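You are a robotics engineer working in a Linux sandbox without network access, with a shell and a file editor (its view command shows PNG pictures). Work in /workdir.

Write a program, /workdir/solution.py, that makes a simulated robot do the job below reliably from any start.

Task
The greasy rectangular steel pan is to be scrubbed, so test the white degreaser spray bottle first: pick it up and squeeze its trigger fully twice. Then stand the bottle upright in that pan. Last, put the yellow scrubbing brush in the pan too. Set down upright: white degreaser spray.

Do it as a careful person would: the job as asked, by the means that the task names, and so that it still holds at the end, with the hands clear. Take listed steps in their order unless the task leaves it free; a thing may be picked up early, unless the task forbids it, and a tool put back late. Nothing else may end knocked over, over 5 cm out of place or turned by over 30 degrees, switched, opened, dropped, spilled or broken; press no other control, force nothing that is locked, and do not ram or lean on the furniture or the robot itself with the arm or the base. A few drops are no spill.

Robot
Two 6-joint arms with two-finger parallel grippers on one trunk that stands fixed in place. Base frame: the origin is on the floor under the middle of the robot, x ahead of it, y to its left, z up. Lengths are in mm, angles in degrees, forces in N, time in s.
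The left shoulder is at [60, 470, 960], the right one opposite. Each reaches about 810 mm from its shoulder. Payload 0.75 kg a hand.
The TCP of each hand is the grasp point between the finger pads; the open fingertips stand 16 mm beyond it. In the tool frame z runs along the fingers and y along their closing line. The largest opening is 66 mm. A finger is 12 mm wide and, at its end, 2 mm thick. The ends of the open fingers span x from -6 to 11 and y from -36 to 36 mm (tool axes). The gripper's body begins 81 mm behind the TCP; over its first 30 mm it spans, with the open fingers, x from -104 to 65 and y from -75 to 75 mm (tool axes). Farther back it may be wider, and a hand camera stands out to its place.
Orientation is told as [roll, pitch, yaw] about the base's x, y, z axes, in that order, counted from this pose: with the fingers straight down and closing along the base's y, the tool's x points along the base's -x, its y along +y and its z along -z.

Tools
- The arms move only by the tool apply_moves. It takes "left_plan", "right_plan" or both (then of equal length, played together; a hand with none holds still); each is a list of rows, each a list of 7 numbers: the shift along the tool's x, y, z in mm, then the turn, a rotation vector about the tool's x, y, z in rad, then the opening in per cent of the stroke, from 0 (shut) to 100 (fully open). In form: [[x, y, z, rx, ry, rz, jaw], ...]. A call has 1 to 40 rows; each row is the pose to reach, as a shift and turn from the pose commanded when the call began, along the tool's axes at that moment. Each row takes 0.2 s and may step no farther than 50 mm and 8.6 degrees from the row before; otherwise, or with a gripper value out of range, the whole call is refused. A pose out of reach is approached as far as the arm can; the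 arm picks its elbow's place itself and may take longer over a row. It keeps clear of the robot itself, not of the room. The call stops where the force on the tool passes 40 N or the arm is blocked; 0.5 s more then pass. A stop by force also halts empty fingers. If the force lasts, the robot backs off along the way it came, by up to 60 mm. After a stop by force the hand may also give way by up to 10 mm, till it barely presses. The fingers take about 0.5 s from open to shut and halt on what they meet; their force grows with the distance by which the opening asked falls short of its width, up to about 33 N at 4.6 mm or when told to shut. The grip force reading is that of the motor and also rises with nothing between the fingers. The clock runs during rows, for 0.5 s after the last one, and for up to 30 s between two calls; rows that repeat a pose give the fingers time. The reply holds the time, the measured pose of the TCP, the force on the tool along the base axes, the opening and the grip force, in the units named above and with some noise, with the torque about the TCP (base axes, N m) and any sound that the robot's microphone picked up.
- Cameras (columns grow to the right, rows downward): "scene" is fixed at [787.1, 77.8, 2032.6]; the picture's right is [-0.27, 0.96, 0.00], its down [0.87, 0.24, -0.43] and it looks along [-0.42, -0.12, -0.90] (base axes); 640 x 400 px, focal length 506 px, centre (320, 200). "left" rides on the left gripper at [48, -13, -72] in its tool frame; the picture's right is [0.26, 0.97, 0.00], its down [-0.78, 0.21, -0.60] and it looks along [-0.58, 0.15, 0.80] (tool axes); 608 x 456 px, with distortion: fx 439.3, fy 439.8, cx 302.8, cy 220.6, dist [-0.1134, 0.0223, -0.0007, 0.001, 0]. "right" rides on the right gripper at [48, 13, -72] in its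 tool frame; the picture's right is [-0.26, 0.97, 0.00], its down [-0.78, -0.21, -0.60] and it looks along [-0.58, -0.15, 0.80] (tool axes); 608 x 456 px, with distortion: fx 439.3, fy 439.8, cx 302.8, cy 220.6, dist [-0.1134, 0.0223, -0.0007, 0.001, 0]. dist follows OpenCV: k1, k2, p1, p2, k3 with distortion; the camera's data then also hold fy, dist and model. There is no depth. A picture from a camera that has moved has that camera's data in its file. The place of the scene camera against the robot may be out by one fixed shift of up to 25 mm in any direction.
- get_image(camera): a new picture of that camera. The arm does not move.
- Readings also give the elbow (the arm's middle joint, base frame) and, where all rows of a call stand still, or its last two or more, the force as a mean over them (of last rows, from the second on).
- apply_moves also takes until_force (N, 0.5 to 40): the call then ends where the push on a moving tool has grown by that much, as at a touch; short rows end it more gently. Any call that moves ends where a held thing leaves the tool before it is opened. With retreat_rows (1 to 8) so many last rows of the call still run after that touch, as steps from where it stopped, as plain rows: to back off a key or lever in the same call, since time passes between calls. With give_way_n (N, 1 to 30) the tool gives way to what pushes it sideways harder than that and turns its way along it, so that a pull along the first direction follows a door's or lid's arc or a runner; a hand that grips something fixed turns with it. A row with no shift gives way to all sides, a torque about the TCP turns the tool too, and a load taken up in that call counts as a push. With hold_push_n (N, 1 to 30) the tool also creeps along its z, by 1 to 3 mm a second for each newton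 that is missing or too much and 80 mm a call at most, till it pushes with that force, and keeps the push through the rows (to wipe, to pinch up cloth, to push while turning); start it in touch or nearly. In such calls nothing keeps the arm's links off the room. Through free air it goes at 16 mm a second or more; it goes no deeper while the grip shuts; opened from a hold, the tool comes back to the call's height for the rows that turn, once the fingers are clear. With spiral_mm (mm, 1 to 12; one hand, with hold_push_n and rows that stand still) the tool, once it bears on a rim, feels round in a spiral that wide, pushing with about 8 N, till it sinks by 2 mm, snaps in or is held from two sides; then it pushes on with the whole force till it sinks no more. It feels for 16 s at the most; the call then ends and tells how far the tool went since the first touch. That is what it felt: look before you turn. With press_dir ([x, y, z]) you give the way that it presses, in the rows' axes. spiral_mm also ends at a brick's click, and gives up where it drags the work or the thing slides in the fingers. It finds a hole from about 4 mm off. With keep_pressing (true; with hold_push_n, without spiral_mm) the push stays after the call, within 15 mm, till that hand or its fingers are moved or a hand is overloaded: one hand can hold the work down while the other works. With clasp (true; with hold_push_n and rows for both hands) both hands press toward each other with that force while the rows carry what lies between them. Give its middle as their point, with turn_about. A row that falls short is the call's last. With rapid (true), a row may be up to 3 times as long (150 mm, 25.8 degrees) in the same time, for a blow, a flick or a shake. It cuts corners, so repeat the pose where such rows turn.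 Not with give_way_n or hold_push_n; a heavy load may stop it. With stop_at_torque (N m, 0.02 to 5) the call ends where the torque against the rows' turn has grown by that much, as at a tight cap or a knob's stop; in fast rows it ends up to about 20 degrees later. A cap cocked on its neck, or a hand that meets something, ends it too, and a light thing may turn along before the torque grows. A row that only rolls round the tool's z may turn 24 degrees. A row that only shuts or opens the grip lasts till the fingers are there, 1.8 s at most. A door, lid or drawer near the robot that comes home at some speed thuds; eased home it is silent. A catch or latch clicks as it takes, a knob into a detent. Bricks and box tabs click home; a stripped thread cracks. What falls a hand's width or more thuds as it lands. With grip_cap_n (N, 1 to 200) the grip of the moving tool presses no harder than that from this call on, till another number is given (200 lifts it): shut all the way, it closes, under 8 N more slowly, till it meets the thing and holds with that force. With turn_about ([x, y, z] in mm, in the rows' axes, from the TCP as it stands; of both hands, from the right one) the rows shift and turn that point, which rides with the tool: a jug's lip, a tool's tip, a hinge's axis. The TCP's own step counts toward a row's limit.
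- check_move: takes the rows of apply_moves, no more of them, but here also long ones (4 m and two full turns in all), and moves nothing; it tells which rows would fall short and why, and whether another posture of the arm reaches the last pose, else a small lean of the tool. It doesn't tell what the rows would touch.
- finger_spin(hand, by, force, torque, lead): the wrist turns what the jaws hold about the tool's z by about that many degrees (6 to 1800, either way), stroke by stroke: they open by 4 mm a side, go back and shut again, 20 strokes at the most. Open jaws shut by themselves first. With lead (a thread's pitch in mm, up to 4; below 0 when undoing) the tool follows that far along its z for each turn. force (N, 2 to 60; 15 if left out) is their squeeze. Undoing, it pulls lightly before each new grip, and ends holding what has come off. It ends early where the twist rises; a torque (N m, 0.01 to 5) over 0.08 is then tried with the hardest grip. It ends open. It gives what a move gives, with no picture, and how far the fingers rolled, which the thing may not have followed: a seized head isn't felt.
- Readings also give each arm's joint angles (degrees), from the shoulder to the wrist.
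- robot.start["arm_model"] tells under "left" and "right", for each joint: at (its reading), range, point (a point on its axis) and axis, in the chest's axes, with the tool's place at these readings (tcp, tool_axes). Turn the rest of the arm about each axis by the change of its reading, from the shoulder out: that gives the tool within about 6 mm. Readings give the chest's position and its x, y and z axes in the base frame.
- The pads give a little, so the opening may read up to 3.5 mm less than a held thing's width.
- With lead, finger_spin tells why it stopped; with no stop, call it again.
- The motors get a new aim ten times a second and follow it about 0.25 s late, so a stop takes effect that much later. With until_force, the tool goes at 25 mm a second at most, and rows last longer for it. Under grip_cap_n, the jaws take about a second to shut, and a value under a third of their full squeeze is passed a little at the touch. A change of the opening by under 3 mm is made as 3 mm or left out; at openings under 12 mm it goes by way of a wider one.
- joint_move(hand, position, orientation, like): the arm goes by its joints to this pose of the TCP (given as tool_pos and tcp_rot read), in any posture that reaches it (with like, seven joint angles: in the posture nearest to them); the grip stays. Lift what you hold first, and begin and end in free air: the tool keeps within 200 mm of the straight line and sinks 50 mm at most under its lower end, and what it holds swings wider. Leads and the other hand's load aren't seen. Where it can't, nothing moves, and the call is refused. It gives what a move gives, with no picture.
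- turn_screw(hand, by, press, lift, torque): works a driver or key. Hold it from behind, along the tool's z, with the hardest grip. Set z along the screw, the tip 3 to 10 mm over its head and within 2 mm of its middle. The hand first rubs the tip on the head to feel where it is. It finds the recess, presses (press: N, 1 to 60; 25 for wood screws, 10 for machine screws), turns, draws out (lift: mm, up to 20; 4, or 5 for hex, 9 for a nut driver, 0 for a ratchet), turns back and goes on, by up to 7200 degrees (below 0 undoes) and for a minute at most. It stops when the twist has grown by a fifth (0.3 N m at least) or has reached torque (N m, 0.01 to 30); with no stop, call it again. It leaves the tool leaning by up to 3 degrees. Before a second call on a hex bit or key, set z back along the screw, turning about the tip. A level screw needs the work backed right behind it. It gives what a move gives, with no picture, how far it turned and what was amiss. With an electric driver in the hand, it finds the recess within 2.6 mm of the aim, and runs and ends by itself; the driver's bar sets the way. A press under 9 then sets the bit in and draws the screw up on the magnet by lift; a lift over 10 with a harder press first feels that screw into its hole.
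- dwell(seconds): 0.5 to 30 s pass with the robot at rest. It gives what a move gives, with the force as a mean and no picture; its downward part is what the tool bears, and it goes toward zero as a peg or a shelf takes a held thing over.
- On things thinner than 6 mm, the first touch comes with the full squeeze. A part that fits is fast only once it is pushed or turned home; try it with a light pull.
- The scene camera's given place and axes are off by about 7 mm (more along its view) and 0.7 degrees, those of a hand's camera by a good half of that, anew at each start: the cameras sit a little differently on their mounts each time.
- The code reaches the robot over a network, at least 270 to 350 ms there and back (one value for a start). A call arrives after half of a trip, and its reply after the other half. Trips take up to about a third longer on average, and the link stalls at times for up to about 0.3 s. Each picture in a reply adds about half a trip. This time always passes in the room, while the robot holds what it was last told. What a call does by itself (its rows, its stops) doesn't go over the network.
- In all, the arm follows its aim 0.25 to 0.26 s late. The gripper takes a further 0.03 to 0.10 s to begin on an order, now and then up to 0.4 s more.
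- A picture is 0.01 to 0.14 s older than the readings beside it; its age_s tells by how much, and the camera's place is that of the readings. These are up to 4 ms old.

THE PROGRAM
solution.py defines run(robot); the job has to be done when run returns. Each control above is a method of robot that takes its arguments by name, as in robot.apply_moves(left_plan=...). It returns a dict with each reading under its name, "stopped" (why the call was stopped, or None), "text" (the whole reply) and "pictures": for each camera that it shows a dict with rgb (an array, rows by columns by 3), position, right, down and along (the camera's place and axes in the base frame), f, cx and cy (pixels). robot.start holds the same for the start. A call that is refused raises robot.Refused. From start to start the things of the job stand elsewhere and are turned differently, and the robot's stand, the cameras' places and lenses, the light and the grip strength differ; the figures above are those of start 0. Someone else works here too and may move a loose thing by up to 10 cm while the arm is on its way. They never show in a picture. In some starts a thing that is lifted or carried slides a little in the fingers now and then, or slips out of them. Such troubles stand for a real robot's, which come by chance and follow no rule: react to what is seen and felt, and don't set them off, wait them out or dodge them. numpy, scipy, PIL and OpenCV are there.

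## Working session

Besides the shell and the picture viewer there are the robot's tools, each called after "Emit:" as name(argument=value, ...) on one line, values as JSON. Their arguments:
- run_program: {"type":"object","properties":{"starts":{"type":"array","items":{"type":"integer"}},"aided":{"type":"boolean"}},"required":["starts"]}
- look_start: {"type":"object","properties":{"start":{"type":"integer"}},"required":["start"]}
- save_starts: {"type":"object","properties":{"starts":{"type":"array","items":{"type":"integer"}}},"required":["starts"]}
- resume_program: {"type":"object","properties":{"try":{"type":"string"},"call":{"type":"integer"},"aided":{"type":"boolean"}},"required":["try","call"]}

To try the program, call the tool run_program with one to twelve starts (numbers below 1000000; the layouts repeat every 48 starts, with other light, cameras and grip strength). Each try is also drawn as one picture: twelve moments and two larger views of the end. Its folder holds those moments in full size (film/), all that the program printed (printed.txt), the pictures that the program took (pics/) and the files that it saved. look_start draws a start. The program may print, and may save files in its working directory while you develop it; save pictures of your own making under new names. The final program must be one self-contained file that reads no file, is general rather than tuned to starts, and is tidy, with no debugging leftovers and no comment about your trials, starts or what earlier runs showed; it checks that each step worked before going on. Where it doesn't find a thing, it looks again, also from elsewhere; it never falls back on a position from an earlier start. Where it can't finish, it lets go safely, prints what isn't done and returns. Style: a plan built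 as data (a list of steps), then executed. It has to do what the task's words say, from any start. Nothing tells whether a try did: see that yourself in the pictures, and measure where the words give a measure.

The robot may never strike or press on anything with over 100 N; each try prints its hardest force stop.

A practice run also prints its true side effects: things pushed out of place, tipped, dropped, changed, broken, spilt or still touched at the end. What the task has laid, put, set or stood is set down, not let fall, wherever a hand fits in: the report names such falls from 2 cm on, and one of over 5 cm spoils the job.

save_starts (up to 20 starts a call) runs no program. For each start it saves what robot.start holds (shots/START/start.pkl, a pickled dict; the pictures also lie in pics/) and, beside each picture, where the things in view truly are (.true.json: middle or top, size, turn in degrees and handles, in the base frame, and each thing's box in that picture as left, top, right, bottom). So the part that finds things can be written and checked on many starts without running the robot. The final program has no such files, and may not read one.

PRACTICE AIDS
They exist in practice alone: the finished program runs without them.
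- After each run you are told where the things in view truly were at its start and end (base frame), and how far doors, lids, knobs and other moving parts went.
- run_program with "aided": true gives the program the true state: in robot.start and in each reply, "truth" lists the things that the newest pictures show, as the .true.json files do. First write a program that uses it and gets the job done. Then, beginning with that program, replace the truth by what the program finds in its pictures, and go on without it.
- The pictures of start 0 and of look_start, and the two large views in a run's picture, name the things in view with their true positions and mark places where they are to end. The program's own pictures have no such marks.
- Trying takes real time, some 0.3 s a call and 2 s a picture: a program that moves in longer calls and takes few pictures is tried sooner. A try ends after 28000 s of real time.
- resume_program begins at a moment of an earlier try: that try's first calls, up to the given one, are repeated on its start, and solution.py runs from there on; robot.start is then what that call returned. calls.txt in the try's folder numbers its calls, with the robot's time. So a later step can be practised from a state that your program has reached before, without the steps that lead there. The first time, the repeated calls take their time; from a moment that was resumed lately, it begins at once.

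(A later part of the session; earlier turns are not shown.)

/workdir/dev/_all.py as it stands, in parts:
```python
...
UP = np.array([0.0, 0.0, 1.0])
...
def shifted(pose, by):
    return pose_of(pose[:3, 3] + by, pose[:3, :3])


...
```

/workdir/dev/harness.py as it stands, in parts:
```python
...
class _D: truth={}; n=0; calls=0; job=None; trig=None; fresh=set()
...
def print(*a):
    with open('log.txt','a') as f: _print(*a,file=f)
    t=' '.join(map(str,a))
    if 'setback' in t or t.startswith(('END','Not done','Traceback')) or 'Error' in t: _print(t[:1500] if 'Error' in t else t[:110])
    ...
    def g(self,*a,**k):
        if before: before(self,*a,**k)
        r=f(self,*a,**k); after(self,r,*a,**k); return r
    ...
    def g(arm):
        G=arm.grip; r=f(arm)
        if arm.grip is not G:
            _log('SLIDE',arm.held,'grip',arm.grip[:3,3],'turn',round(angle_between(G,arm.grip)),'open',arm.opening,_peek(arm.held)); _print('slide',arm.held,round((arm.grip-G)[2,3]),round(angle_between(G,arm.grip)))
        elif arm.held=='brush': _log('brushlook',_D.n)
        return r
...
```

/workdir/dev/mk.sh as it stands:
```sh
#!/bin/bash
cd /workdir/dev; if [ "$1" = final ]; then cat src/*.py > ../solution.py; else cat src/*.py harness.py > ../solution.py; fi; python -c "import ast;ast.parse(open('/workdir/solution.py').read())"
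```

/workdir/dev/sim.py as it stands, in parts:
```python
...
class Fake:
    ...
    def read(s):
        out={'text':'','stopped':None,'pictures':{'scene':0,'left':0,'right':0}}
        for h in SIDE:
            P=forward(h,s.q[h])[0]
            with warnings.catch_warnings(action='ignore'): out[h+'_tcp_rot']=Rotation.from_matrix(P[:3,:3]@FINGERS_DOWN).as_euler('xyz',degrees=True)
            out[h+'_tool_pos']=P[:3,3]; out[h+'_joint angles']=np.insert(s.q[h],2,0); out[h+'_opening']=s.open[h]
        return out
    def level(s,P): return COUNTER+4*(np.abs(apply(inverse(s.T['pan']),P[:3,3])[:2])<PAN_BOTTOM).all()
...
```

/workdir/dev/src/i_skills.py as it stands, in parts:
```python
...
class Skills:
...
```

```bash
cd /workdir; cut -c1-230 runs/068_start9149/log.txt | grep -v " bottle sc \| brush sc " | head -70
```

```text
   [3 t135] #3 survey brush [ 433. -233.  855.] -116 err [ 9.7 11.9] pan [507.  66. 855.] 93 err [ 8.8 12.4]
   [4 t135] SLIDE bottle grip [  4.   -0.  296.5] turn 10 open 20.9 true [ 618.2 -217.3  857. ] yaw 42 tilt 3
bring the free hand to the trigger
   [8 t148] SLIDE bottle grip [  4.   -0.  296.5] turn 0 open 20.9 true [ 616.2 -216.3  905. ] yaw 42 tilt 2
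   [8 t148] carried to [ 608.5 -213.6  923.7] yaw 40 err 1.4 open 20.9 q [ 18.  13.  86. -54. -26.  54.]
   [16 t161] touch 8.1 xy [-1.5 -1. ] open 20.9 true [ 616.2 -215.3  855. ] yaw 42 tilt 2
pick up the bottle
   [24 t177] pick right bottle bearing -20 dip -8
   [28 t186] #8 survey bottle [ 633. -207.  855.] 41 err [11.8 11.2] brush [ 433. -233.  855.] -116 err [ 9.7 11.9] pan [507.  66. 855.] 93 err [ 8.9 12.5]
   [44 t212] SLIDE bottle grip [ 10.4  -3.9 226.7] turn 0 open 30.8 true [ 644.1 -208.3  894. ] yaw 41 tilt 1
   [46 t216] picked right bottle open 30.8 grip [ 10.4  -3.9 226.7] bias [-10.1  -9.1  -2.5] true [ 649.1 -206.3  909. ] yaw 41 tilt 1
bring the free hand to the trigger
   [49 t226] carried to [ 600.2 -219.5  911.8] yaw -0 err 2.3 open 30.8 q [ 41.  28.  78.  74. -64. -68.]
   [59 t243] touch 2.5 xy [-0.7  1.3] open 30.8 true [ 596.5 -220.9  855. ] yaw -1 tilt 1
pick up the bottle
   [64 t256] pick right bottle bearing 10 dip -8
   [67 t261] #20 survey bottle [ 607. -209.  855.] -0 err [11.5 11.2] brush [ 433. -233.  855.] -116 err [ 9.7 11.9] pan [507.  66. 855.] 93 err [ 8.9 12.4]
   [83 t286] picked right bottle open 31.9 grip [  4.2   0.7 209.4] bias [-10.5  -8.8  -2.1] true [ 595.5 -219.9  916. ] yaw -1 tilt 0
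bring the free hand to the trigger
   [83 t286] route right 2 legs
   [87 t306] carried to [331.3 100.7 989.9] yaw 70 err 1.2 open 31.9 q [ 58.  18.  82. -50. -28.  49.]
squeeze the trigger fully
   [106 t343] TEXT apply_moves ['heard: click']
   [107 t345] SHUT 50.2 true [ 324.9  100.9 1002. ] yaw 71 tilt 1 trigger 21.0
   [110 t349] PULL 22 -2 0.72 widths [49.8, 31.9] trigger 21.5 true [ 325.4   98.1 1001. ] yaw 66 tilt 1
squeeze the trigger fully again
   [120 t383] TEXT apply_moves ['heard: click']
   [121 t385] SHUT 50.5 true [ 325.5   99.  1002. ] yaw 67 tilt 1 trigger 21.2
   [124 t389] PULL 22 -2 0.74 widths [50.2, 31.5] trigger 21.5 true [ 325.8   95.3 1000. ] yaw 61 tilt 2
stand the bottle upright in the pan
   [132 t414] #48 survey brush [ 433. -234.  855.] -116 err [ 9.8 11.3] pan [507.  66. 855.] 93 err [ 8.7 12.5]
   [136 t422] carried to [448.4 113.3 992.4] yaw 50 err 2.1 open 31.5 q [ 55.  32.  60. -25. -10.  26.]
   [137 t422] #51 survey brush [ 433. -233.  855.] -116 err [ 9.8 11.5] pan [507.  66. 855.] 93 err [ 8.7 12.5]
   [137 t422] over pan sc 0.82 seen 0.50 bias [-4.7 -4.  -2.1] believed [ 53.6  50.9 139.5] true [446.1 107.7 996. ] yaw 41 tilt 1 inpan [ 56.4  49.  141. ]
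   [139 t426] #52 survey brush [ 433. -233.  855.] -116 err [ 9.7 11.8] pan [507.  66. 855.] 93 err [ 8.7 12.5]
   [139 t426] over pan sc 0.83 seen 0.57 bias [-5.1 -5.  -2.1] believed [ 69.6  38.5 140.4] true [457.1 123.7 997. ] yaw 41 tilt 1 inpan [ 71.8  37.2 142. ]
   [153 t451] touch -2.0 xy [-0.5 -0.5] open 31.5 true [456.1 123.7 859. ] yaw 41 tilt 0 inpan [71.8 38.2  4. ]
   [161 t468] #55 survey bottle [463. 136. 859.] 50 err [ 8.  12.2] brush [ 433. -233.  855.] -116 err [ 9.7 11.8] pan [507.  66. 855.] 93 err [ 8.9 12.5]
pick up the brush
   [161 t468] pick right brush bearing 180 dip 60
   [164 t472] #56 survey bottle [463. 136. 859.] 50 err [ 7.9 12.2] brush [ 433. -233.  855.] -116 err [ 9.6 11.9] pan [507.  66. 855.] 93 err [ 8.9 12.5]
  setback: the right hand's camera doesn't see the brush
   [174 t490] #61 survey bottle [463. 136. 859.] 50 err [ 7.9 12.2] brush [ 379. -306.  855.] -116 err [ 9.9 11.1] pan [507.  66. 855.] 93 err [ 8.9 12.5]
pick up the brush
   [174 t490] pick right brush bearing 180 dip 60
   [177 t495] #62 survey bottle [463. 136. 859.] 50 err [ 7.9 12.2] brush [ 379. -306.  855.] -116 err [ 9.8 11.1] pan [507.  66. 855.] 93 err [ 8.9 12.5]
   [188 t512] brushlook 67
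   [190 t518] brushlook 68
   [191 t518] picked right brush open 22.0 grip [-3.8 -0.3 68.4] bias [-10.3  -9.1  -1.4] true [ 367. -315.  993.] yaw -116 tilt 0
put the brush in the pan
   [194 t528] brushlook 70
   [194 t528] carried to [ 503.4   -2.6 1012.7] yaw -163 err 3.4 open 22.0 q [ 52.  30.  53. -21.  58.  41.]
   [195 t528] #71 survey bottle [463. 136. 859.] 50 err [ 7.9 12.2] pan [507.  66. 855.] 93 err [ 8.9 12.5]
   [195 t528] over pan sc 0.77 seen 0.45 bias [ -6.9 -13.6  -1.4] believed [-55.6  -0.5 159.1] true [491. -11. 991.] yaw -162 tilt 16 inpan [-64.5  10.4 136. ]
   [197 t532] brushlook 72
   [211 t558] touch -0.5 xy [0.4 2.2] open 22.0 true [490. -18. 859.] yaw -161 tilt 0 inpan [-71.5  11.8   4. ]
take the hands clear and look the work over
   [220 t576] #74 survey bottle [463. 136. 859.] 50 err [ 7.9 12.2] brush [497.  -8. 859.] -160 err [ 8.9 11.9] pan [507.  67. 855.] 93 err [ 8.9 12.5]
The job is done.
END calls 220 pics 74 t 575.6 cpu 50
```

View /workdir/runs/068_start9149/film.png

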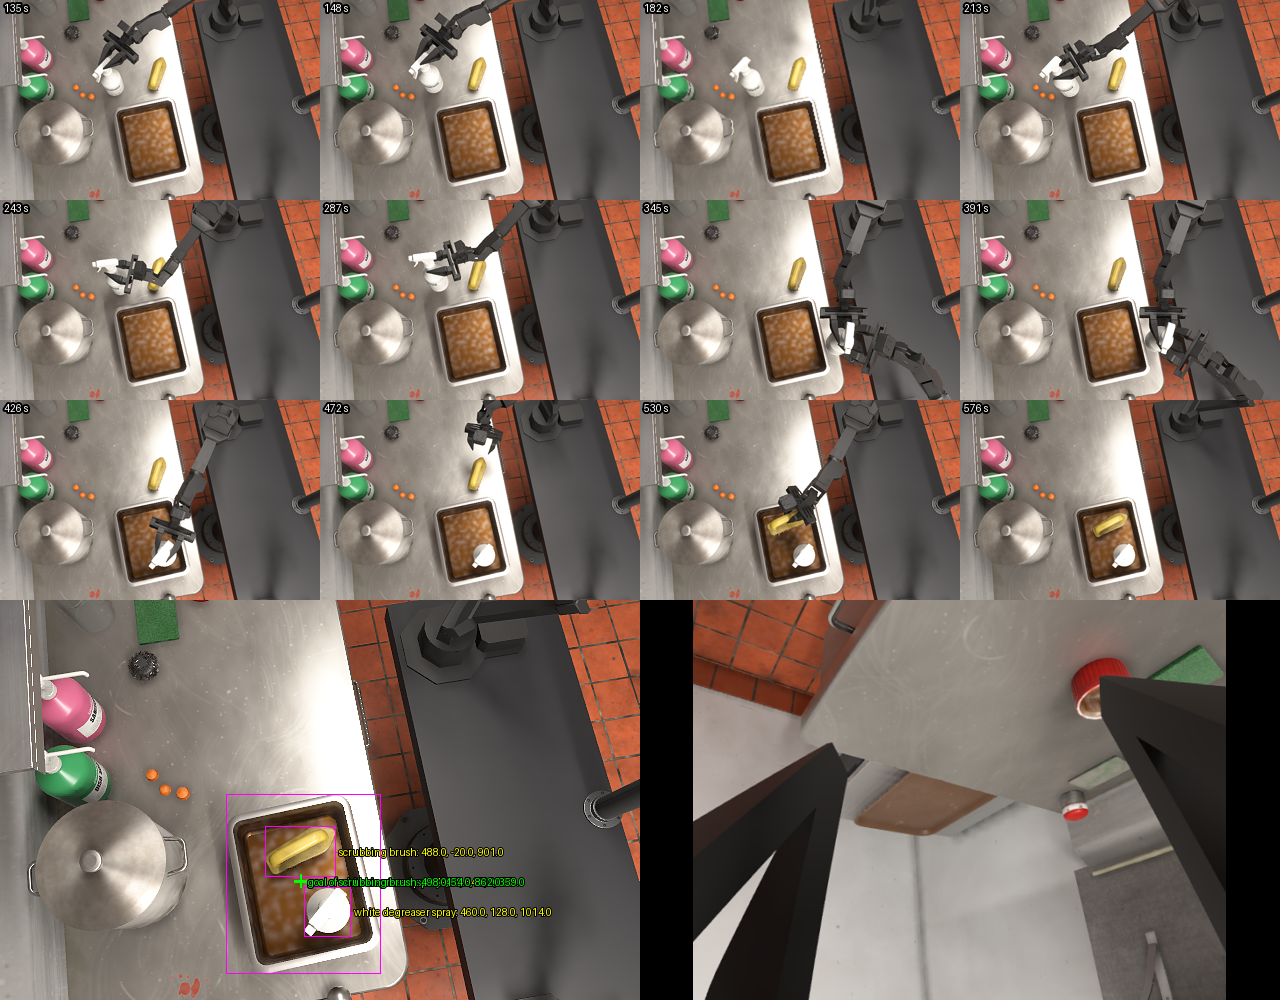

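```bash
cd /workdir/dev; cat ld.py | head -20; cat > sim_slide.py <<'E'
import sim,sys
from sim import *
def slide(arm):
    f=arm.rig.robot
    if not hasattr(f,'left'): f.left=3
    z=arm.grip[2,3]
    if f.left and z<280 and f.T['bottle'][2,3]>900 and f.rng.random()<.25:
        f.left-=1; d=296-z if z>241 else f.rng.uniform(15,50)
        d=min(d,f.T['bottle'][2,3]-f.level(f.T['bottle']))
        f.notes.append(f'slide{d:.0f}>{z+d:.0f}'); arm.grip=shifted(arm.grip,d*UP); f.held[arm.hand]=('bottle',shifted(f.held[arm.hand][1],d*UP))
        f.T['bottle']=shifted(f.T['bottle'],-d*UP)
        if z+d>275: f.open[arm.hand]=21.; arm.rig.readings[arm.hand+'_opening']=21.
Skills.measure_slide=staticmethod(slide)
src=open('sim.py').read().split("if __name__=='__main__':")[1]
exec("if 1:"+src)
E
./mk.sh final; (timeout 560 python sim_slide.py "range(200,248,4)" 1 > sim_a.txt 2>&1 &) ; timeout 560 python sim_slide.py "range(202,248,4)" 1 > sim_b.txt 2>&1; sleep 5; cut -c1-260 sim_a.txt sim_b.txt
```

```text
import glob,pickle,os
src=''.join(open(f).read() for f in sorted(glob.glob('/workdir/dev/src/*.py')))
open(f'/workdir/dev/_all.{os.getpid()}','w').write(src); os.replace(f'/workdir/dev/_all.{os.getpid()}','/workdir/dev/_all.py')
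from _all import *
from common import load,truth
def rec(d,k): return pickle.load(open(glob.glob(f'/workdir/runs/{d}*/rec{k:02d}_*.pkl')[0],'rb'))
def true_pose(t):
    n=t['name']
    if 'degreaser' in n:
        P=standing(*t['centre'][:2],t['centre'][2]-155,t['yaw']+180); return P@pose_of((-6.5,0,0))
    return standing(*t['centre'][:2],t['foot_top_z'][0],t['yaw'])
def draw(view,items,S=1):
    im=np.clip(view.rgb[:,:,::-1],0,255); im=(im*(0.7+0.3*view.open[...,None])).astype(np.uint8)
    im=cv2.resize(im,None,fx=S,fy=S,interpolation=cv2.INTER_CUBIC)
    for parts,pose in items:
        _,px,_=view.outline(parts,pose,250)
        for u,v in px:
            if abs(u)<3000 and abs(v)<3000: cv2.circle(im,(int((u+.5)*S),int((v+.5)*S)),1 if S>1 else 1,(0,0,255),-1)
    return im

200 OK  35s (4, 'bottle:r:None') 440 580 sing 0 moved pan rbo slide50>260 slide36>296 lbo rbr pivot-22 lbr | the bottle has slid in the fingers*1; the brush has turned in the fingers*1;
204 OK  43s (8, 'bottle:l:None') 578 565 sing 3 moved brush rbo slide21>232 rbo rbr pivot22 | the bottle has slid in the fingers*1; the brush has turned in the fingers*1;
208 OK  52s (0, 'bottle:r:None') 564 593 sing 0 rbo slide36>248 slide48>296 rbo slide26>235 rbo rbr pivot-22 | the bottle has slid in the fingers*2; the brush has turned in the fingers*1;
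212 OK  78s (0, 'bottle:l:None') 587 587 sing 0 moved brush rbo slide18>227 rbo slide23>231 rbo slide25>234 rbo rbr pivot-22 rbr | the bottle has slid in the fingers*2; the brush has turned in the fingers*1;
216 OK  30s (2, 'bottle:l:None') 473 586 sing 0 moved pan rbo slide43>251 lbo slide18>226 lbr pivot-22 | the bottle has slid in the fingers*1; the brush has turned in the fingers*1;
220 OK  58s (1, 'bottle:l:None') 525 574 sing 0 rbo moved brush rbo slide27>237 lbo slide34>244 lbo rbr lbr | the bottle has slid in the fingers*2;
224 OK  37s (8, 'bottle:r:None') 598 567 sing 0 moved pan rbo slide49>259 lbo rbr pivot22 lbr | the brush has turned in the fingers*1;
228 OK  50s (-9, 'pan:r:bottle') 581 570 sing 0 rbo slide45>254 rbo slide49>258 moved brush lbo slide15>224 lbo rbr pivot-22 lbr | the bottle has slid in the fingers*2; the brush has turned in the fingers*1;
232 OK  18s (8, 'bottle:l:None') 543 586 sing 0 rbo rbr pivot-22 | the brush has turned in the fingers*1;
236 OK  40s (7, 'bottle:l:None') 549 575 sing 0 rbo slide22>232 rbo slide46>256 slide40>296 rbo rbr lbr | the bottle has slid in the fingers*1;
240 OK  32s (3, 'pan:r:None') 571 580 sing 15 rbo slide26>235 rbo slide30>239 rbr pivot-22 | the bottle has slid in the fingers*1; the brush has turned in the fingers*1;
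202 OK  41s (7, 'bottle:l:None') 515 572 sing 0 rbo slide34>245 slide51>296 moved brush rbo slide45>255 lbo rbr lbr | the bottle has slid in the fingers*1;
206 OK  16s (6, 'bottle:l:None') 546 567 sing 0 moved brush rbo rbr |
210 OK  24s (-1, 'pan:l:None') 508 562 sing 0 rbo slide41>251 rbr pivot-22 lbr | the brush has turned in the fingers*1;
214 OK  44s (8, 'bottle:l:None') 489 563 sing 0 moved bottle rbo slide30>240 rbo slide25>234 rbo rbr pivot-22 | the bottle has been moved*1; the brush has turned in the fingers*1;
218 OK  65s (8, 'bottle:l:None') 573 582 sing 0 rbo slide37>245 rbo slide18>226 rbo slide26>235 rbo rbr pivot22 | the bottle has slid in the fingers*2; the brush has turned in the fingers*1;
222 OK  65s (0, 'bottle:r:None') 585 581 sing 0 moved bottle rbo slide33>245 rbo slide41>249 slide47>296 lbo rbo rbr | the bottle has slid in the fingers*2;
226 OK  47s (6, 'bottle:l:None') 551 572 sing 0 moved brush rbo slide32>241 rbo slide39>248 rbo slide45>254 rbr lbr | the bottle has slid in the fingers*1;
230 OK  59s (0, 'bottle:l:None') 558 572 sing 0 moved bottle rbo slide40>249 rbo slide45>255 rbo slide35>245 rbo rbr lbr | the bottle has slid in the fingers*3;
234 OK  22s (9, 'bottle:l:None') 508 575 sing 0 moved bottle rbo rbr pivot-22 | the bottle has been moved*1; the brush has turned in the fingers*1;
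238 OK  67s (2, 'bottle:l:None') 546 557 sing 0 moved bottle rbo slide27>236 rbo slide19>229 rbo slide22>231 rbo rbr | the bottle has been moved*1; the bottle has slid in the fingers*3;
242 OK  24s (7, 'bottle:r:None') 486 566 sing 0 moved pan lbo slide24>236 rbr pivot-22 lbr | the brush has turned in the fingers*1;
246 OK  31s (9, 'bottle:l:None') 539 588 sing 0 rbo slide22>232 rbo slide19>229 slide48>277 rbo rbr pivot22 | the bottle has slid in the fingers*1; the brush has turned in the fingers*1;
```

```bash
cd /workdir/dev; ./mk.sh final; rm -rf src_final3; cp -r src src_final3; md5sum ../solution.py; grep -c "harness\|truth" ../solution.py
```

```text
22210c813cda9f413aa00951c4d0e0ec  ../solution.py
0
```

Emit:
run_program(starts=[9201,9205,9209,9213,9217,9221,9225,9229,9233,9237,9241,9245])

```text
start 9201: the program ran to its end; ended at 442 s after 203 calls; force stops 0; side effects: none; picture: runs/069_start9201/film.png
truly, at the start (base frame, mm): white degreaser spray middle [631.0, -234.0, 1010.0], turned 164.0 degrees; degreaser trigger middle [664.0, -243.0, 1120.0], turned to -0.0 degrees (shut 0.0, open 22.0); gastro pan top [434.0, 195.0, 859.0], turned 4.0 degrees; scrubbing brush middle [440.0, -220.0, 897.0], turned -80.0 degrees; steam pan middle [434.0, 195.0, 905.0], turned 4.0 degrees; baked-on ramekin middle [592.0, -600.0, 878.0], turned -90.0 degrees
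truly, at the end (base frame, mm): white degreaser spray middle [369.0, 134.0, 1014.0], turned -173.0 degrees; degreaser trigger middle [403.0, 138.0, 1124.0], turned to -0.0 degrees (shut 0.0, open 22.0); gastro pan top [434.0, 195.0, 859.0], turned 4.0 degrees; scrubbing brush middle [521.0, 211.0, 901.0], turned 111.0 degrees; steam pan middle [434.0, 195.0, 905.0], turned 4.0 degrees
truly, parts that move: degreaser trigger turns from 0 (shut) to 22 (open) degrees: -0 at the start, -0 to 22 on the way, -0 at the end; sanitiser pump slides from 0 (shut) to 20 (open) mm: -0 at the start, -0 to -0 on the way, -0 at the end; utensil drawer slides from 0 (shut) to 400 (open) mm: 0 at the start, 0 to 0 on the way, 0 at the end; dish soap pump slides from 0 (shut) to 20 (open) mm: -0 at the start, -0 to -0 on the way, -0 at the end
take the hands out of the view
find the pan, the bottle and the brush
pick up the bottle
bring the free hand to the trigger
squeeze the trigger fully
squeeze the trigger fully again
stand the bottle upright in the pan
pick up the brush
  setback: the brush has been moved
pick up the brush
put the brush in the pan
pick up the brush
put the brush in the pan
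take the hands clear and look the work over
The job is done.

start 9205: the program ran to its end; ended at 438 s after 191 calls; force stops 0; side effects: none; picture: runs/069_start9205/film.png
truly, at the start (base frame, mm): white degreaser spray middle [440.0, -225.0, 1010.0], turned 41.0 degrees; degreaser trigger middle [415.0, -248.0, 1120.0], turned to -0.0 degrees (shut 0.0, open 22.0); gastro pan top [390.0, 150.0, 859.0], turned -172.0 degrees; scrubbing brush middle [361.0, -368.0, 897.0], turned 26.0 degrees; steam pan middle [390.0, 150.0, 905.0], turned -172.0 degrees
truly, at the end (base frame, mm): white degreaser spray middle [327.0, 99.0, 1014.0], turned 52.0 degrees; gastro pan top [390.0, 150.0, 859.0], turned -172.0 degrees; scrubbing brush middle [475.0, 168.0, 901.0], turned -84.0 degrees; steam pan middle [390.0, 150.0, 905.0], turned -172.0 degrees
truly, parts that move: degreaser trigger turns from 0 (shut) to 22 (open) degrees: -0 at the start, -0 to 22 on the way, -0 at the end; sanitiser pump slides from 0 (shut) to 20 (open) mm: -0 at the start, -0 to -0 on the way, -0 at the end; dish soap pump slides from 0 (shut) to 20 (open) mm: -0 at the start, -0 to -0 on the way, -0 at the end; utensil drawer slides from 0 (shut) to 400 (open) mm: 0 at the start, 0 to 0 on the way, 0 at the end; towel drawer slides from 0 (shut) to 400 (open) mm: 0 at the start, 0 to 0 on the way, 0 at the end
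take the hands out of the view
find the pan, the bottle and the brush
pick up the bottle
bring the free hand to the trigger
squeeze the trigger fully
squeeze the trigger fully again
stand the bottle upright in the pan
pick up the brush
put the brush in the pan
pick up the brush
put the brush in the pan
take the hands clear and look the work over
The job is done.

start 9209: the program ran to its end; ended at 406 s after 184 calls; force stops 0; side effects: none; picture: runs/069_start9209/film.png
truly, at the start (base frame, mm): white degreaser spray middle [508.0, 52.0, 1010.0], turned -143.0 degrees; degreaser trigger middle [535.0, 72.0, 1120.0], turned to -0.0 degrees (shut 0.0, open 22.0); gastro pan top [431.0, 353.0, 859.0], turned -97.0 degrees; scrubbing brush middle [333.0, 0.0, 897.0], turned -63.0 degrees; steam pan middle [431.0, 353.0, 905.0], turned -97.0 degrees; baked-on ramekin middle [528.0, -350.0, 878.0], turned -90.0 degrees; carrot end middle [633.0, 175.0, 863.0], turned -10.0 degrees
truly, at the end (base frame, mm): white degreaser spray middle [475.0, 274.0, 1014.0], turned -127.0 degrees; degreaser trigger middle [495.0, 301.0, 1124.0], turned to -0.0 degrees (shut 0.0, open 22.0); gastro pan top [431.0, 353.0, 859.0], turned -97.0 degrees; scrubbing brush middle [436.0, 420.0, 901.0], turned 7.0 degrees; steam pan middle [431.0, 353.0, 905.0], turned -97.0 degrees
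truly, parts that move: degreaser trigger turns from 0 (shut) to 22 (open) degrees: -0 at the start, -0 to 22 on the way, -0 at the end; utensil drawer slides from 0 (shut) to 400 (open) mm: 0 at the start, 0 to 0 on the way, 0 at the end; dish soap pump slides from 0 (shut) to 20 (open) mm: -0 at the start, -0 to -0 on the way, -0 at the end; sanitiser pump slides from 0 (shut) to 20 (open) mm: -0 at the start, -0 to -0 on the way, -0 at the end; towel drawer slides from 0 (shut) to 400 (open) mm: 0 at the start, 0 to 0 on the way, 0 at the end
take the hands out of the view
find the pan, the bottle and the brush
pick up the bottle
bring the free hand to the trigger
pick up the bottle
bring the free hand to the trigger
squeeze the trigger fully
squeeze the trigger fully again
stand the bottle upright in the pan
pick up the brush
put the brush in the pan
take the hands clear and look the work over
The job is done.

start 9213: the program ran to its end; ended at 550 s after 253 calls; force stops 0; side effects: none; picture: runs/069_start9213/film.png
truly, at the start (base frame, mm): white degreaser spray middle [649.0, -172.0, 1010.0], turned 164.0 degrees; degreaser trigger middle [682.0, -181.0, 1120.0], turned to -0.0 degrees (shut 0.0, open 22.0); gastro pan top [470.0, 143.0, 859.0], turned 0.0 degrees; scrubbing brush middle [429.0, -117.0, 897.0], turned 126.0 degrees; steam pan middle [470.0, 143.0, 905.0], turned 0.0 degrees; baked-on ramekin middle [580.0, -597.0, 878.0], turned -90.0 degrees
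truly, at the end (base frame, mm): white degreaser spray middle [392.0, 103.0, 1014.0], turned -112.0 degrees; degreaser trigger middle [405.0, 134.0, 1124.0], turned to -0.0 degrees (shut 0.0, open 22.0); gastro pan top [470.0, 143.0, 859.0], turned 0.0 degrees; scrubbing brush middle [554.0, 139.0, 901.0], turned -77.0 degrees; steam pan middle [470.0, 143.0, 905.0], turned 0.0 degrees
truly, parts that move: degreaser trigger turns from 0 (shut) to 22 (open) degrees: -0 at the start, -0 to 22 on the way, -0 at the end; dish soap pump slides from 0 (shut) to 20 (open) mm: -0 at the start, -0 to -0 on the way, -0 at the end; utensil drawer slides from 0 (shut) to 400 (open) mm: 0 at the start, 0 to 0 on the way, 0 at the end; sanitiser pump slides from 0 (shut) to 20 (open) mm: -0 at the start, -0 to -0 on the way, -0 at the end
take the hands out of the view
find the pan, the bottle and the brush
pick up the bottle
bring the free hand to the trigger
pick up the bottle
bring the free hand to the trigger
squeeze the trigger fully
squeeze the trigger fully again
stand the bottle upright in the pan
pick up the brush
put the brush in the pan
pick up the brush
put the brush in the pan
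take the hands clear and look the work over
The job is done.

start 9217: the program ran to its end; ended at 412 s after 185 calls; force stops 0; side effects: none; picture: runs/069_start9217/film.png
truly, at the start (base frame, mm): white degreaser spray middle [566.0, -232.0, 1010.0], turned -138.0 degrees; degreaser trigger middle [591.0, -209.0, 1120.0], turned to -0.0 degrees (shut 0.0, open 22.0); gastro pan top [452.0, 109.0, 859.0], turned 137.0 degrees; scrubbing brush middle [335.0, -367.0, 897.0], turned 118.0 degrees; steam pan middle [452.0, 109.0, 905.0], turned 137.0 degrees
truly, at the end (base frame, mm): white degreaser spray middle [482.0, 22.0, 1014.0], turned -140.0 degrees; degreaser trigger middle [508.0, 44.0, 1124.0], turned to -0.0 degrees (shut 0.0, open 22.0); gastro pan top [452.0, 109.0, 859.0], turned 137.0 degrees; scrubbing brush middle [469.0, 143.0, 901.0], turned 156.0 degrees; steam pan middle [452.0, 109.0, 905.0], turned 137.0 degrees
truly, parts that move: degreaser trigger turns from 0 (shut) to 22 (open) degrees: -0 at the start, -0 to 22 on the way, -0 at the end; sanitiser pump slides from 0 (shut) to 20 (open) mm: -0 at the start, -0 to -0 on the way, -0 at the end; utensil drawer slides from 0 (shut) to 400 (open) mm: 0 at the start, 0 to 0 on the way, 0 at the end; dish soap pump slides from 0 (shut) to 20 (open) mm: -0 at the start, -0 to -0 on the way, -0 at the end
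take the hands out of the view
find the pan, the bottle and the brush
pick up the bottle
bring the free hand to the trigger
squeeze the trigger fully
squeeze the trigger fully again
stand the bottle upright in the pan
pick up the brush
put the brush in the pan
pick up the brush
put the brush in the pan
take the hands clear and look the work over
The job is done.

start 9221: the program ran to its end; ended at 537 s after 258 calls; force stops 0; side effects: none; picture: runs/069_start9221/film.png
truly, at the start (base frame, mm): white degreaser spray middle [572.0, -6.0, 1010.0], turned 178.0 degrees; degreaser trigger middle [606.0, -8.0, 1120.0], turned to -0.0 degrees (shut 0.0, open 22.0); gastro pan top [482.0, 307.0, 859.0], turned -167.0 degrees; scrubbing brush middle [368.0, -175.0, 897.0], turned -59.0 degrees; steam pan middle [482.0, 307.0, 905.0], turned -167.0 degrees
truly, at the end (base frame, mm): white degreaser spray middle [553.0, 374.0, 1014.0], turned -135.0 degrees; degreaser trigger middle [577.0, 398.0, 1124.0], turned to -0.0 degrees (shut 0.0, open 22.0); gastro pan top [482.0, 307.0, 859.0], turned -167.0 degrees; scrubbing brush middle [457.0, 265.0, 901.0], turned -8.0 degrees; steam pan middle [482.0, 307.0, 905.0], turned -167.0 degrees
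truly, parts that move: degreaser trigger turns from 0 (shut) to 22 (open) degrees: -0 at the start, -0 to 22 on the way, -0 at the end; utensil drawer slides from 0 (shut) to 400 (open) mm: 0 at the start, 0 to 0 on the way, 0 at the end; dish soap pump slides from 0 (shut) to 20 (open) mm: -0 at the start, -0 to -0 on the way, -0 at the end
take the hands out of the view
find the pan, the bottle and the brush
pick up the bottle
bring the free hand to the trigger
pick up the bottle
bring the free hand to the trigger
squeeze the trigger fully
squeeze the trigger fully again
stand the bottle upright in the pan
pick up the brush
put the brush in the pan
pick up the brush
put the brush in the pan
take the hands clear and look the work over
find the pan, the bottle and the brush
take the hands clear and look the work over
The job is done.

start 9225: the program ran to its end; ended at 348 s after 156 calls; force stops 0; side effects: none; picture: runs/069_start9225/film.png
truly, at the start (base frame, mm): white degreaser spray middle [491.0, -176.0, 1010.0], turned 17.0 degrees; degreaser trigger middle [459.0, -186.0, 1120.0], turned to -0.0 degrees (shut 0.0, open 22.0); gastro pan top [391.0, 152.0, 859.0], turned -10.0 degrees; scrubbing brush middle [304.0, -116.0, 897.0], turned 115.0 degrees; steam pan middle [391.0, 152.0, 905.0], turned -10.0 degrees; baked-on ramekin middle [512.0, -600.0, 878.0], turned -90.0 degrees
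truly, at the end (base frame, mm): white degreaser spray middle [458.0, 86.0, 1014.0], turned 18.0 degrees; degreaser trigger middle [426.0, 76.0, 1124.0], turned to -0.0 degrees (shut 0.0, open 22.0); gastro pan top [391.0, 152.0, 859.0], turned -10.0 degrees; scrubbing brush middle [382.0, 190.0, 901.0], turned -176.0 degrees; steam pan middle [391.0, 152.0, 905.0], turned -10.0 degrees
truly, parts that move: degreaser trigger turns from 0 (shut) to 22 (open) degrees: -0 at the start, -0 to 22 on the way, -0 at the end; utensil drawer slides from 0 (shut) to 400 (open) mm: 0 at the start, 0 to 0 on the way, 0 at the end; dish soap pump slides from 0 (shut) to 20 (open) mm: -0 at the start, -0 to -0 on the way, -0 at the end
take the hands out of the view
find the pan, the bottle and the brush
pick up the bottle
bring the free hand to the trigger
squeeze the trigger fully
squeeze the trigger fully again
stand the bottle upright in the pan
pick up the brush
put the brush in the pan
take the hands clear and look the work over
The job is done.

start 9229: the program ran to its end; ended at 479 s after 243 calls; force stops 0; side effects: none; picture: runs/069_start9229/film.png
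truly, at the start (base frame, mm): white degreaser spray middle [528.0, -306.0, 1010.0], turned 37.0 degrees; degreaser trigger middle [501.0, -326.0, 1120.0], turned to -0.0 degrees (shut 0.0, open 22.0); gastro pan top [444.0, 103.0, 859.0], turned -5.0 degrees; scrubbing brush middle [356.0, -273.0, 897.0], turned 131.0 degrees; steam pan middle [444.0, 103.0, 905.0], turned -5.0 degrees; sponge middle [750.0, 505.0, 871.0]
truly, at the end (base frame, mm): white degreaser spray middle [502.0, 69.0, 1014.0], turned -85.0 degrees; degreaser trigger middle [499.0, 103.0, 1124.0], turned to -0.0 degrees (shut 0.0, open 22.0); gastro pan top [444.0, 103.0, 859.0], turned -5.0 degrees; scrubbing brush middle [367.0, 92.0, 901.0], turned -96.0 degrees; steam pan middle [444.0, 103.0, 905.0], turned -5.0 degrees
truly, parts that move: degreaser trigger turns from 0 (shut) to 22 (open) degrees: -0 at the start, -0 to 22 on the way, -0 at the end; utensil drawer slides from 0 (shut) to 400 (open) mm: 0 at the start, 0 to 0 on the way, 0 at the end; dish soap pump slides from 0 (shut) to 20 (open) mm: -0 at the start, -0 to -0 on the way, -0 at the end; towel drawer slides from 0 (shut) to 400 (open) mm: 0 at the start, 0 to 0 on the way, 0 at the end
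take the hands out of the view
find the pan, the bottle and the brush
pick up the bottle
bring the free hand to the trigger
pick up the bottle
bring the free hand to the trigger
squeeze the trigger fully
squeeze the trigger fully again
stand the bottle upright in the pan
pick up the brush
put the brush in the pan
pick up the brush
put the brush in the pan
take the hands clear and look the work over
The job is done.

start 9233: the program ran to its end; ended at 401 s after 181 calls; force stops 0; side effects: none; picture: runs/069_start9233/film.png
truly, at the start (base frame, mm): white degreaser spray middle [611.0, -370.0, 1010.0], turned 15.0 degrees; degreaser trigger middle [578.0, -379.0, 1120.0], turned to -0.0 degrees (shut 0.0, open 22.0); gastro pan top [414.0, 101.0, 859.0], turned -160.0 degrees; scrubbing brush middle [383.0, -452.0, 897.0], turned 178.0 degrees; steam pan middle [414.0, 101.0, 905.0], turned -160.0 degrees
truly, at the end (base frame, mm): white degreaser spray middle [488.0, 71.0, 1014.0], turned 139.0 degrees; degreaser trigger middle [513.0, 49.0, 1124.0], turned to -0.0 degrees (shut 0.0, open 22.0); gastro pan top [414.0, 101.0, 859.0], turned -160.0 degrees; scrubbing brush middle [341.0, 61.0, 901.0], turned -68.0 degrees; steam pan middle [414.0, 101.0, 905.0], turned -160.0 degrees
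truly, parts that move: degreaser trigger turns from 0 (shut) to 22 (open) degrees: -0 at the start, -0 to 22 on the way, -0 at the end; sanitiser pump slides from 0 (shut) to 20 (open) mm: -0 at the start, -0 to -0 on the way, -0 at the end; dish soap pump slides from 0 (shut) to 20 (open) mm: -0 at the start, -0 to -0 on the way, -0 at the end; utensil drawer slides from 0 (shut) to 400 (open) mm: 0 at the start, 0 to 0 on the way, 0 at the end
take the hands out of the view
find the pan, the bottle and the brush
pick up the bottle
bring the free hand to the trigger
pick up the bottle
bring the free hand to the trigger
squeeze the trigger fully
squeeze the trigger fully again
stand the bottle upright in the pan
pick up the brush
put the brush in the pan
take the hands clear and look the work over
The job is done.

start 9237: the program ran to its end; ended at 508 s after 227 calls; force stops 0; side effects: none; picture: runs/069_start9237/film.png
truly, at the start (base frame, mm): white degreaser spray middle [596.0, -261.0, 1010.0], turned 33.0 degrees; degreaser trigger middle [568.0, -279.0, 1120.0], turned to -0.0 degrees (shut 0.0, open 22.0); gastro pan top [516.0, 77.0, 859.0], turned -88.0 degrees; scrubbing brush middle [339.0, -347.0, 897.0], turned -96.0 degrees; steam pan middle [516.0, 77.0, 905.0], turned -88.0 degrees; sponge middle [700.0, 505.0, 871.0]
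truly, at the end (base frame, mm): white degreaser spray middle [463.0, 1.0, 1014.0], turned -36.0 degrees; gastro pan top [516.0, 77.0, 859.0], turned -88.0 degrees; scrubbing brush middle [555.0, 92.0, 901.0], turned 106.0 degrees; steam pan middle [516.0, 77.0, 905.0], turned -88.0 degrees
truly, parts that move: degreaser trigger turns from 0 (shut) to 22 (open) degrees: -0 at the start, -0 to 22 on the way, -0 at the end; sanitiser pump slides from 0 (shut) to 20 (open) mm: -0 at the start, -0 to -0 on the way, -0 at the end; dish soap pump slides from 0 (shut) to 20 (open) mm: -0 at the start, -0 to -0 on the way, -0 at the end; utensil drawer slides from 0 (shut) to 400 (open) mm: 0 at the start, 0 to 0 on the way, 0 at the end; towel drawer slides from 0 (shut) to 400 (open) mm: 0 at the start, 0 to 0 on the way, 0 at the end
take the hands out of the view
find the pan, the bottle and the brush
pick up the bottle
bring the free hand to the trigger
pick up the bottle
bring the free hand to the trigger
squeeze the trigger fully
squeeze the trigger fully again
stand the bottle upright in the pan
pick up the brush
put the brush in the pan
pick up the brush
put the brush in the pan
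take the hands clear and look the work over
The job is done.

start 9241: the program ran to its end; ended at 369 s after 164 calls; force stops 0; side effects: none; picture: runs/069_start9241/film.png
truly, at the start (base frame, mm): white degreaser spray middle [448.0, -166.0, 1010.0], turned 164.0 degrees; degreaser trigger middle [481.0, -175.0, 1120.0], turned to -0.0 degrees (shut 0.0, open 22.0); gastro pan top [378.0, 116.0, 859.0], turned -103.0 degrees; scrubbing brush middle [425.0, -325.0, 897.0], turned 81.0 degrees; steam pan middle [378.0, 116.0, 905.0], turned -103.0 degrees; carrot end middle [590.0, -125.0, 863.0], turned -10.0 degrees; carrot end middle [630.0, -140.0, 863.0], turned -90.0 degrees
truly, at the end (base frame, mm): white degreaser spray middle [347.0, 171.0, 1014.0], turned -135.0 degrees; degreaser trigger middle [371.0, 195.0, 1124.0], turned to -0.0 degrees (shut 0.0, open 22.0); gastro pan top [378.0, 116.0, 859.0], turned -103.0 degrees; scrubbing brush middle [411.0, 76.0, 901.0], turned 60.0 degrees; steam pan middle [378.0, 116.0, 905.0], turned -103.0 degrees; baked-on ramekin middle [485.0, -650.0, 878.0], turned -90.0 degrees
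truly, parts that move: degreaser trigger turns from 0 (shut) to 22 (open) degrees: -0 at the start, -0 to 22 on the way, -0 at the end; utensil drawer slides from 0 (shut) to 400 (open) mm: 0 at the start, 0 to 0 on the way, 0 at the end; sanitiser pump slides from 0 (shut) to 20 (open) mm: -0 at the start, -0 to -0 on the way, -0 at the end
take the hands out of the view
find the pan, the bottle and the brush
pick up the bottle
bring the free hand to the trigger
squeeze the trigger fully
squeeze the trigger fully again
stand the bottle upright in the pan
pick up the brush
put the brush in the pan
take the hands clear and look the work over
The job is done.

start 9245: the program ran to its end; ended at 493 s after 222 calls; force stops 0; side effects: none; picture: runs/069_start9245/film.png
truly, at the start (base frame, mm): white degreaser spray middle [602.0, -294.0, 1010.0], turned 168.0 degrees; degreaser trigger middle [635.0, -302.0, 1120.0], turned to -0.0 degrees (shut 0.0, open 22.0); gastro pan top [498.0, 54.0, 859.0], turned 93.0 degrees; scrubbing brush middle [423.0, -245.0, 897.0], turned -116.0 degrees; steam pan middle [498.0, 54.0, 905.0], turned 93.0 degrees
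truly, at the end (base frame, mm): white degreaser spray middle [455.0, 113.0, 1014.0], turned -177.0 degrees; degreaser trigger middle [488.0, 114.0, 1124.0], turned to -0.0 degrees (shut 0.0, open 22.0); gastro pan top [498.0, 54.0, 859.0], turned 93.0 degrees; scrubbing brush middle [487.0, -30.0, 901.0], turned -178.0 degrees; steam pan middle [498.0, 54.0, 905.0], turned 93.0 degrees
truly, parts that move: degreaser trigger turns from 0 (shut) to 22 (open) degrees: -0 at the start, -0 to 22 on the way, -0 at the end; utensil drawer slides from 0 (shut) to 400 (open) mm: 0 at the start, 0 to 0 on the way, 0 at the end; dish soap pump slides from 0 (shut) to 20 (open) mm: -0 at the start, -0 to -0 on the way, -0 at the end; sanitiser pump slides from 0 (shut) to 20 (open) mm: -0 at the start, -0 to -0 on the way, -0 at the end
take the hands out of the view
find the pan, the bottle and the brush
pick up the bottle
  setback: the bottle is turned otherwise than it seemed
pick up the bottle
  setback: the bottle has been moved
pick up the bottle
  setback: the right hand's camera doesn't see the bottle
pick up the bottle
  setback: the bottle is turned otherwise than it seemed
pick up the bottle
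bring the free hand to the trigger
squeeze the trigger fully
squeeze the trigger fully again
stand the bottle upright in the pan
pick up the brush
put the brush in the pan
take the hands clear and look the work over
The job is done.
```

```bash
cd /workdir/dev; cat > chk.py <<'E'
import sys,glob,re,os,itertools
from PIL import Image,ImageDraw
runs=sorted(glob.glob(f'/workdir/runs/{sys.argv[1]}_start*'))
tiles=[]
for r in runs:
    pics=sorted((int(os.path.basename(p).split('_')[0]),p[:-4].split('_')[-1],p) for p in glob.glob(r+'/pics/*.png'))
    pics=[p for p in pics if p[0]>0]
    groups=[(k,list(g)) for k,g in itertools.groupby(pics,key=lambda p:p[1])]
    s=' '.join(f'{k[0]}{len(g)}' for k,g in groups)
    # a pull: one picture of the holder between two runs of the other hand's
    pulls=[groups[i+1][1] for i in range(1,len(groups)-1) if groups[i][0]!='scene' and len(groups[i][1])==1 and groups[i-1][0]==groups[i+1][0]!='scene']
    print(os.path.basename(r),len(pulls),'pulls |',s)
    tiles.append((os.path.basename(r)[9:],[g[-2][2] for g in pulls]))
W,H=228,171; n=max(2,max(len(t[1]) for t in tiles)); per=8//n
im=Image.new('RGB',(W*n*per,H*((len(tiles)+per-1)//per)))
for i,(name,ps) in enumerate(tiles):
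    for j,p in enumerate(ps):
        a=Image.open(p).convert('RGB').resize((W,H)); ImageDraw.Draw(a).text((4,4),f'{name} #{j+1}',fill=(255,0,0)); im.paste(a,(((i%per)*n+j)*W,(i//per)*H))
im.save('/tmp/pulls.png')
W,H=400,250
im=Image.new('RGB',(W*4,H*((len(runs)+3)//4)))
for i,r in enumerate(runs):
    p=sorted(glob.glob(r+'/pics/*_scene.png'),key=lambda p:int(os.path.basename(p).split('_')[0]))[-1]
    a=Image.open(p).convert('RGB').resize((W,H)); ImageDraw.Draw(a).text((4,4),os.path.basename(r),fill=(0,255,0)); im.paste(a,((i%4)*W,(i//4)*H))
im.save('/tmp/ends.png')
E
python chk.py 069
```

```text
069_start9201 2 pulls | s2 r9 l6 r1 l3 r1 l3 s1 r2 s2 r1 s2 r4 s2 r7 s1 l2 s1 l5 s1 l1 s1
069_start9205 2 pulls | s2 r2 s1 r7 l5 r1 l3 r1 l4 s1 r2 s1 r1 s2 r7 s1 l7 s1 l1 s1
069_start9209 2 pulls | s2 l2 s1 l6 s1 l9 r5 l1 r3 l1 r3 s1 l2 s2 l1 s2 l7 s1 l1 s1
069_start9213 2 pulls | s2 r2 s1 r7 s1 r10 l6 r1 l3 r1 l3 s1 r2 s3 r1 s2 r2 s2 r6 s1 l2 s1 l6 s2 l1 s1
069_start9217 2 pulls | s2 r9 l5 r1 l3 r1 l3 s1 r2 s2 r1 s2 r7 s1 l7 s1 l1 s1
069_start9221 2 pulls | s2 r8 s1 l2 s2 l7 r5 l1 r3 l1 r3 s1 l2 s2 l1 s2 r7 s1 l2 s2 l6 s1 l1 s2 l1 s2
069_start9225 2 pulls | s2 r9 l5 r1 l3 r1 l4 s1 r2 s2 r1 s2 l7 s2 l1 s1
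069_start9229 2 pulls | s2 r2 s1 r7 s1 r10 l6 r1 l3 r1 l3 s1 r2 s2 r1 s2 r2 s2 r6 s1 r8 s2 r1 s1
069_start9233 2 pulls | s2 r2 s1 r7 s1 r9 l6 r1 l3 r1 l3 s1 r2 s1 r1 s2 r7 s2 r1 s1
069_start9237 2 pulls | s2 r8 s1 r9 l6 r1 l3 r1 l3 s1 r2 s2 r1 s2 r7 s1 l7 s1 l1 s1
069_start9241 2 pulls | s2 r2 s2 r7 l6 r1 l3 r1 l3 s1 r2 s2 r1 s2 r7 s1 r1 s1
069_start9245 2 pulls | s2 r3 s6 r2 s2 r2 s4 r9 l5 r1 l3 r1 l4 s1 r2 s2 r1 s2 r7 s2 r1 s1
```

View /tmp/pulls.png

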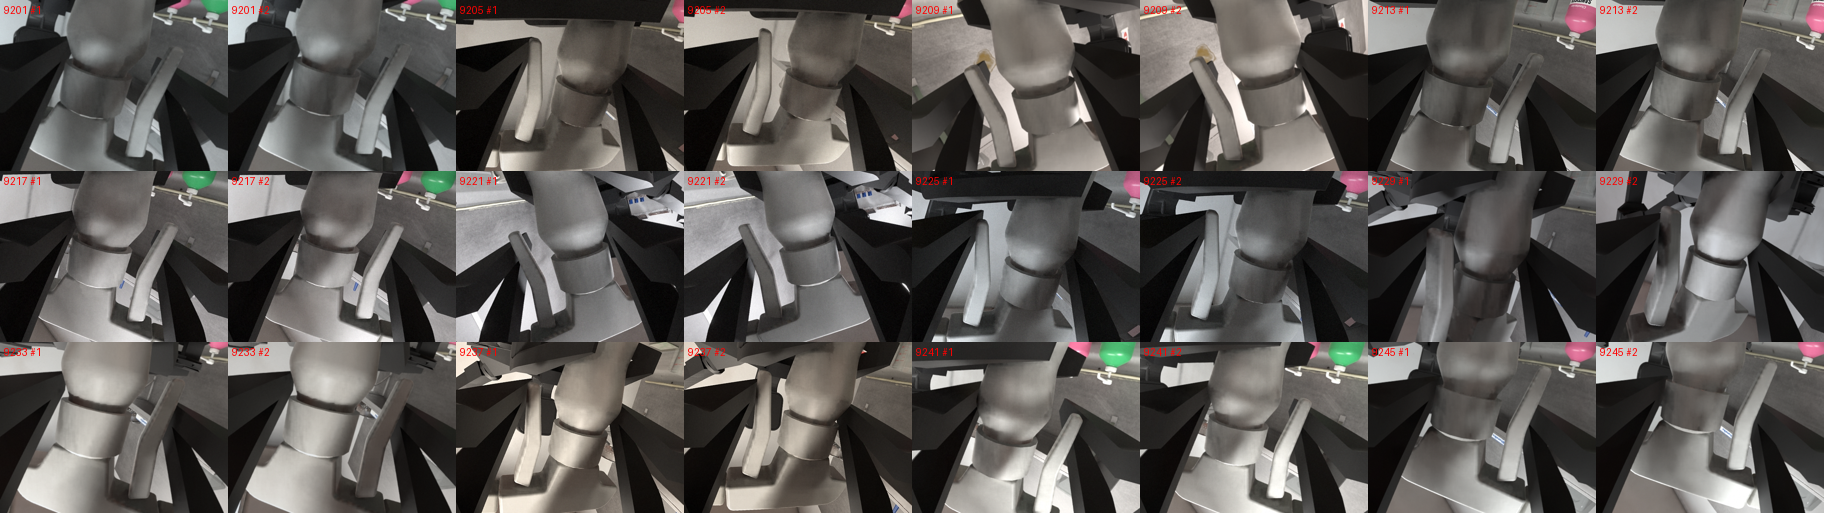

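View /tmp/ends.png

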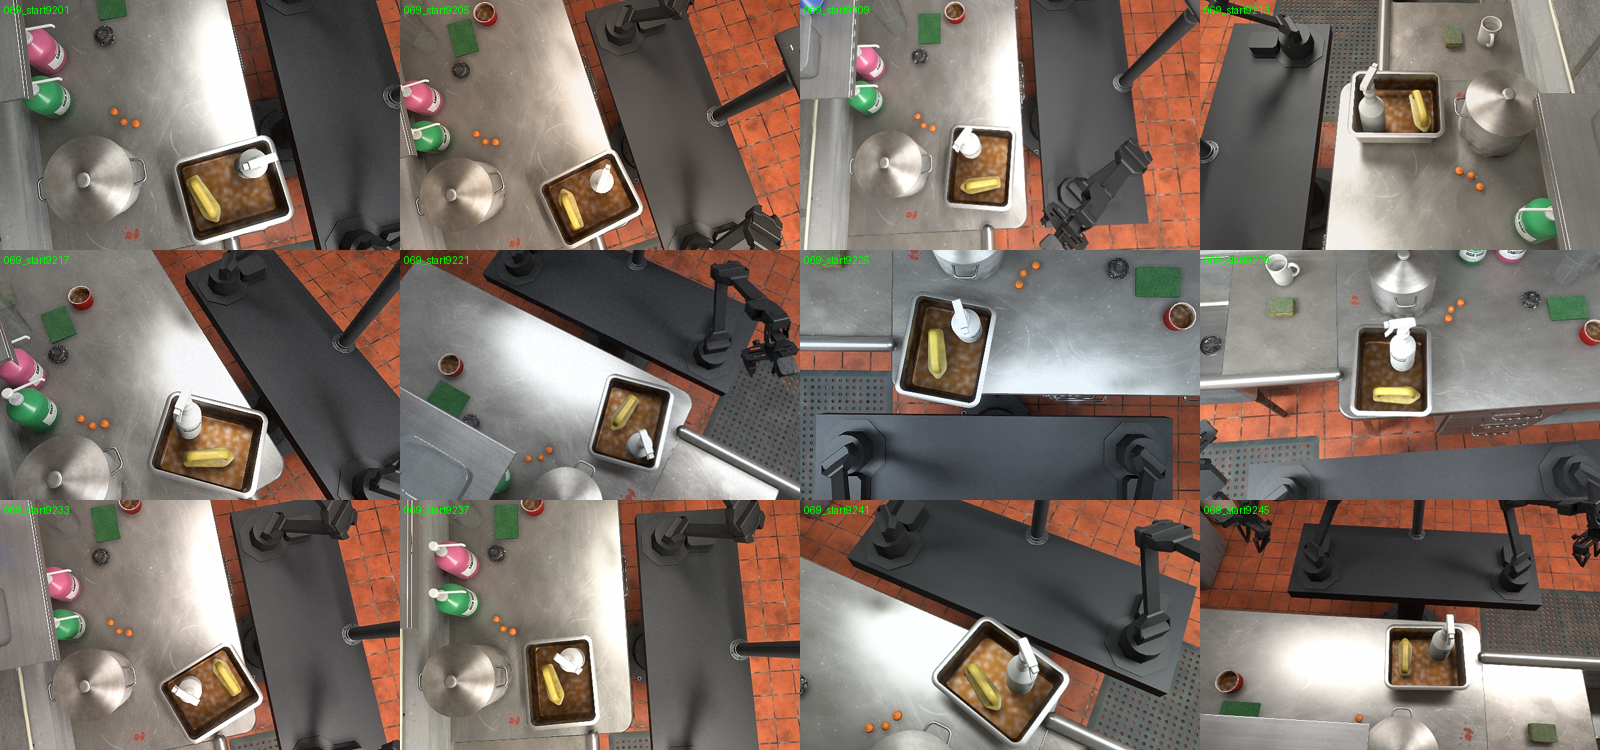

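```bash
cd /workdir/dev; python - <<'E'
import glob,os
from PIL import Image,ImageDraw
r='/workdir/runs/069_start9245'
pics=sorted(glob.glob(r+'/pics/*.png'),key=lambda p:int(os.path.basename(p).split('_')[0]))[3:23]
W,H=360,240
im=Image.new('RGB',(W*5,H*4))
for i,p in enumerate(pics):
    a=Image.open(p).convert('RGB').resize((W,H)); ImageDraw.Draw(a).text((4,4),os.path.basename(p),fill=(255,0,0)); im.paste(a,((i%5)*W,(i//5)*H))
im.save('/tmp/m.png')
E
```

```text
(no output)
```

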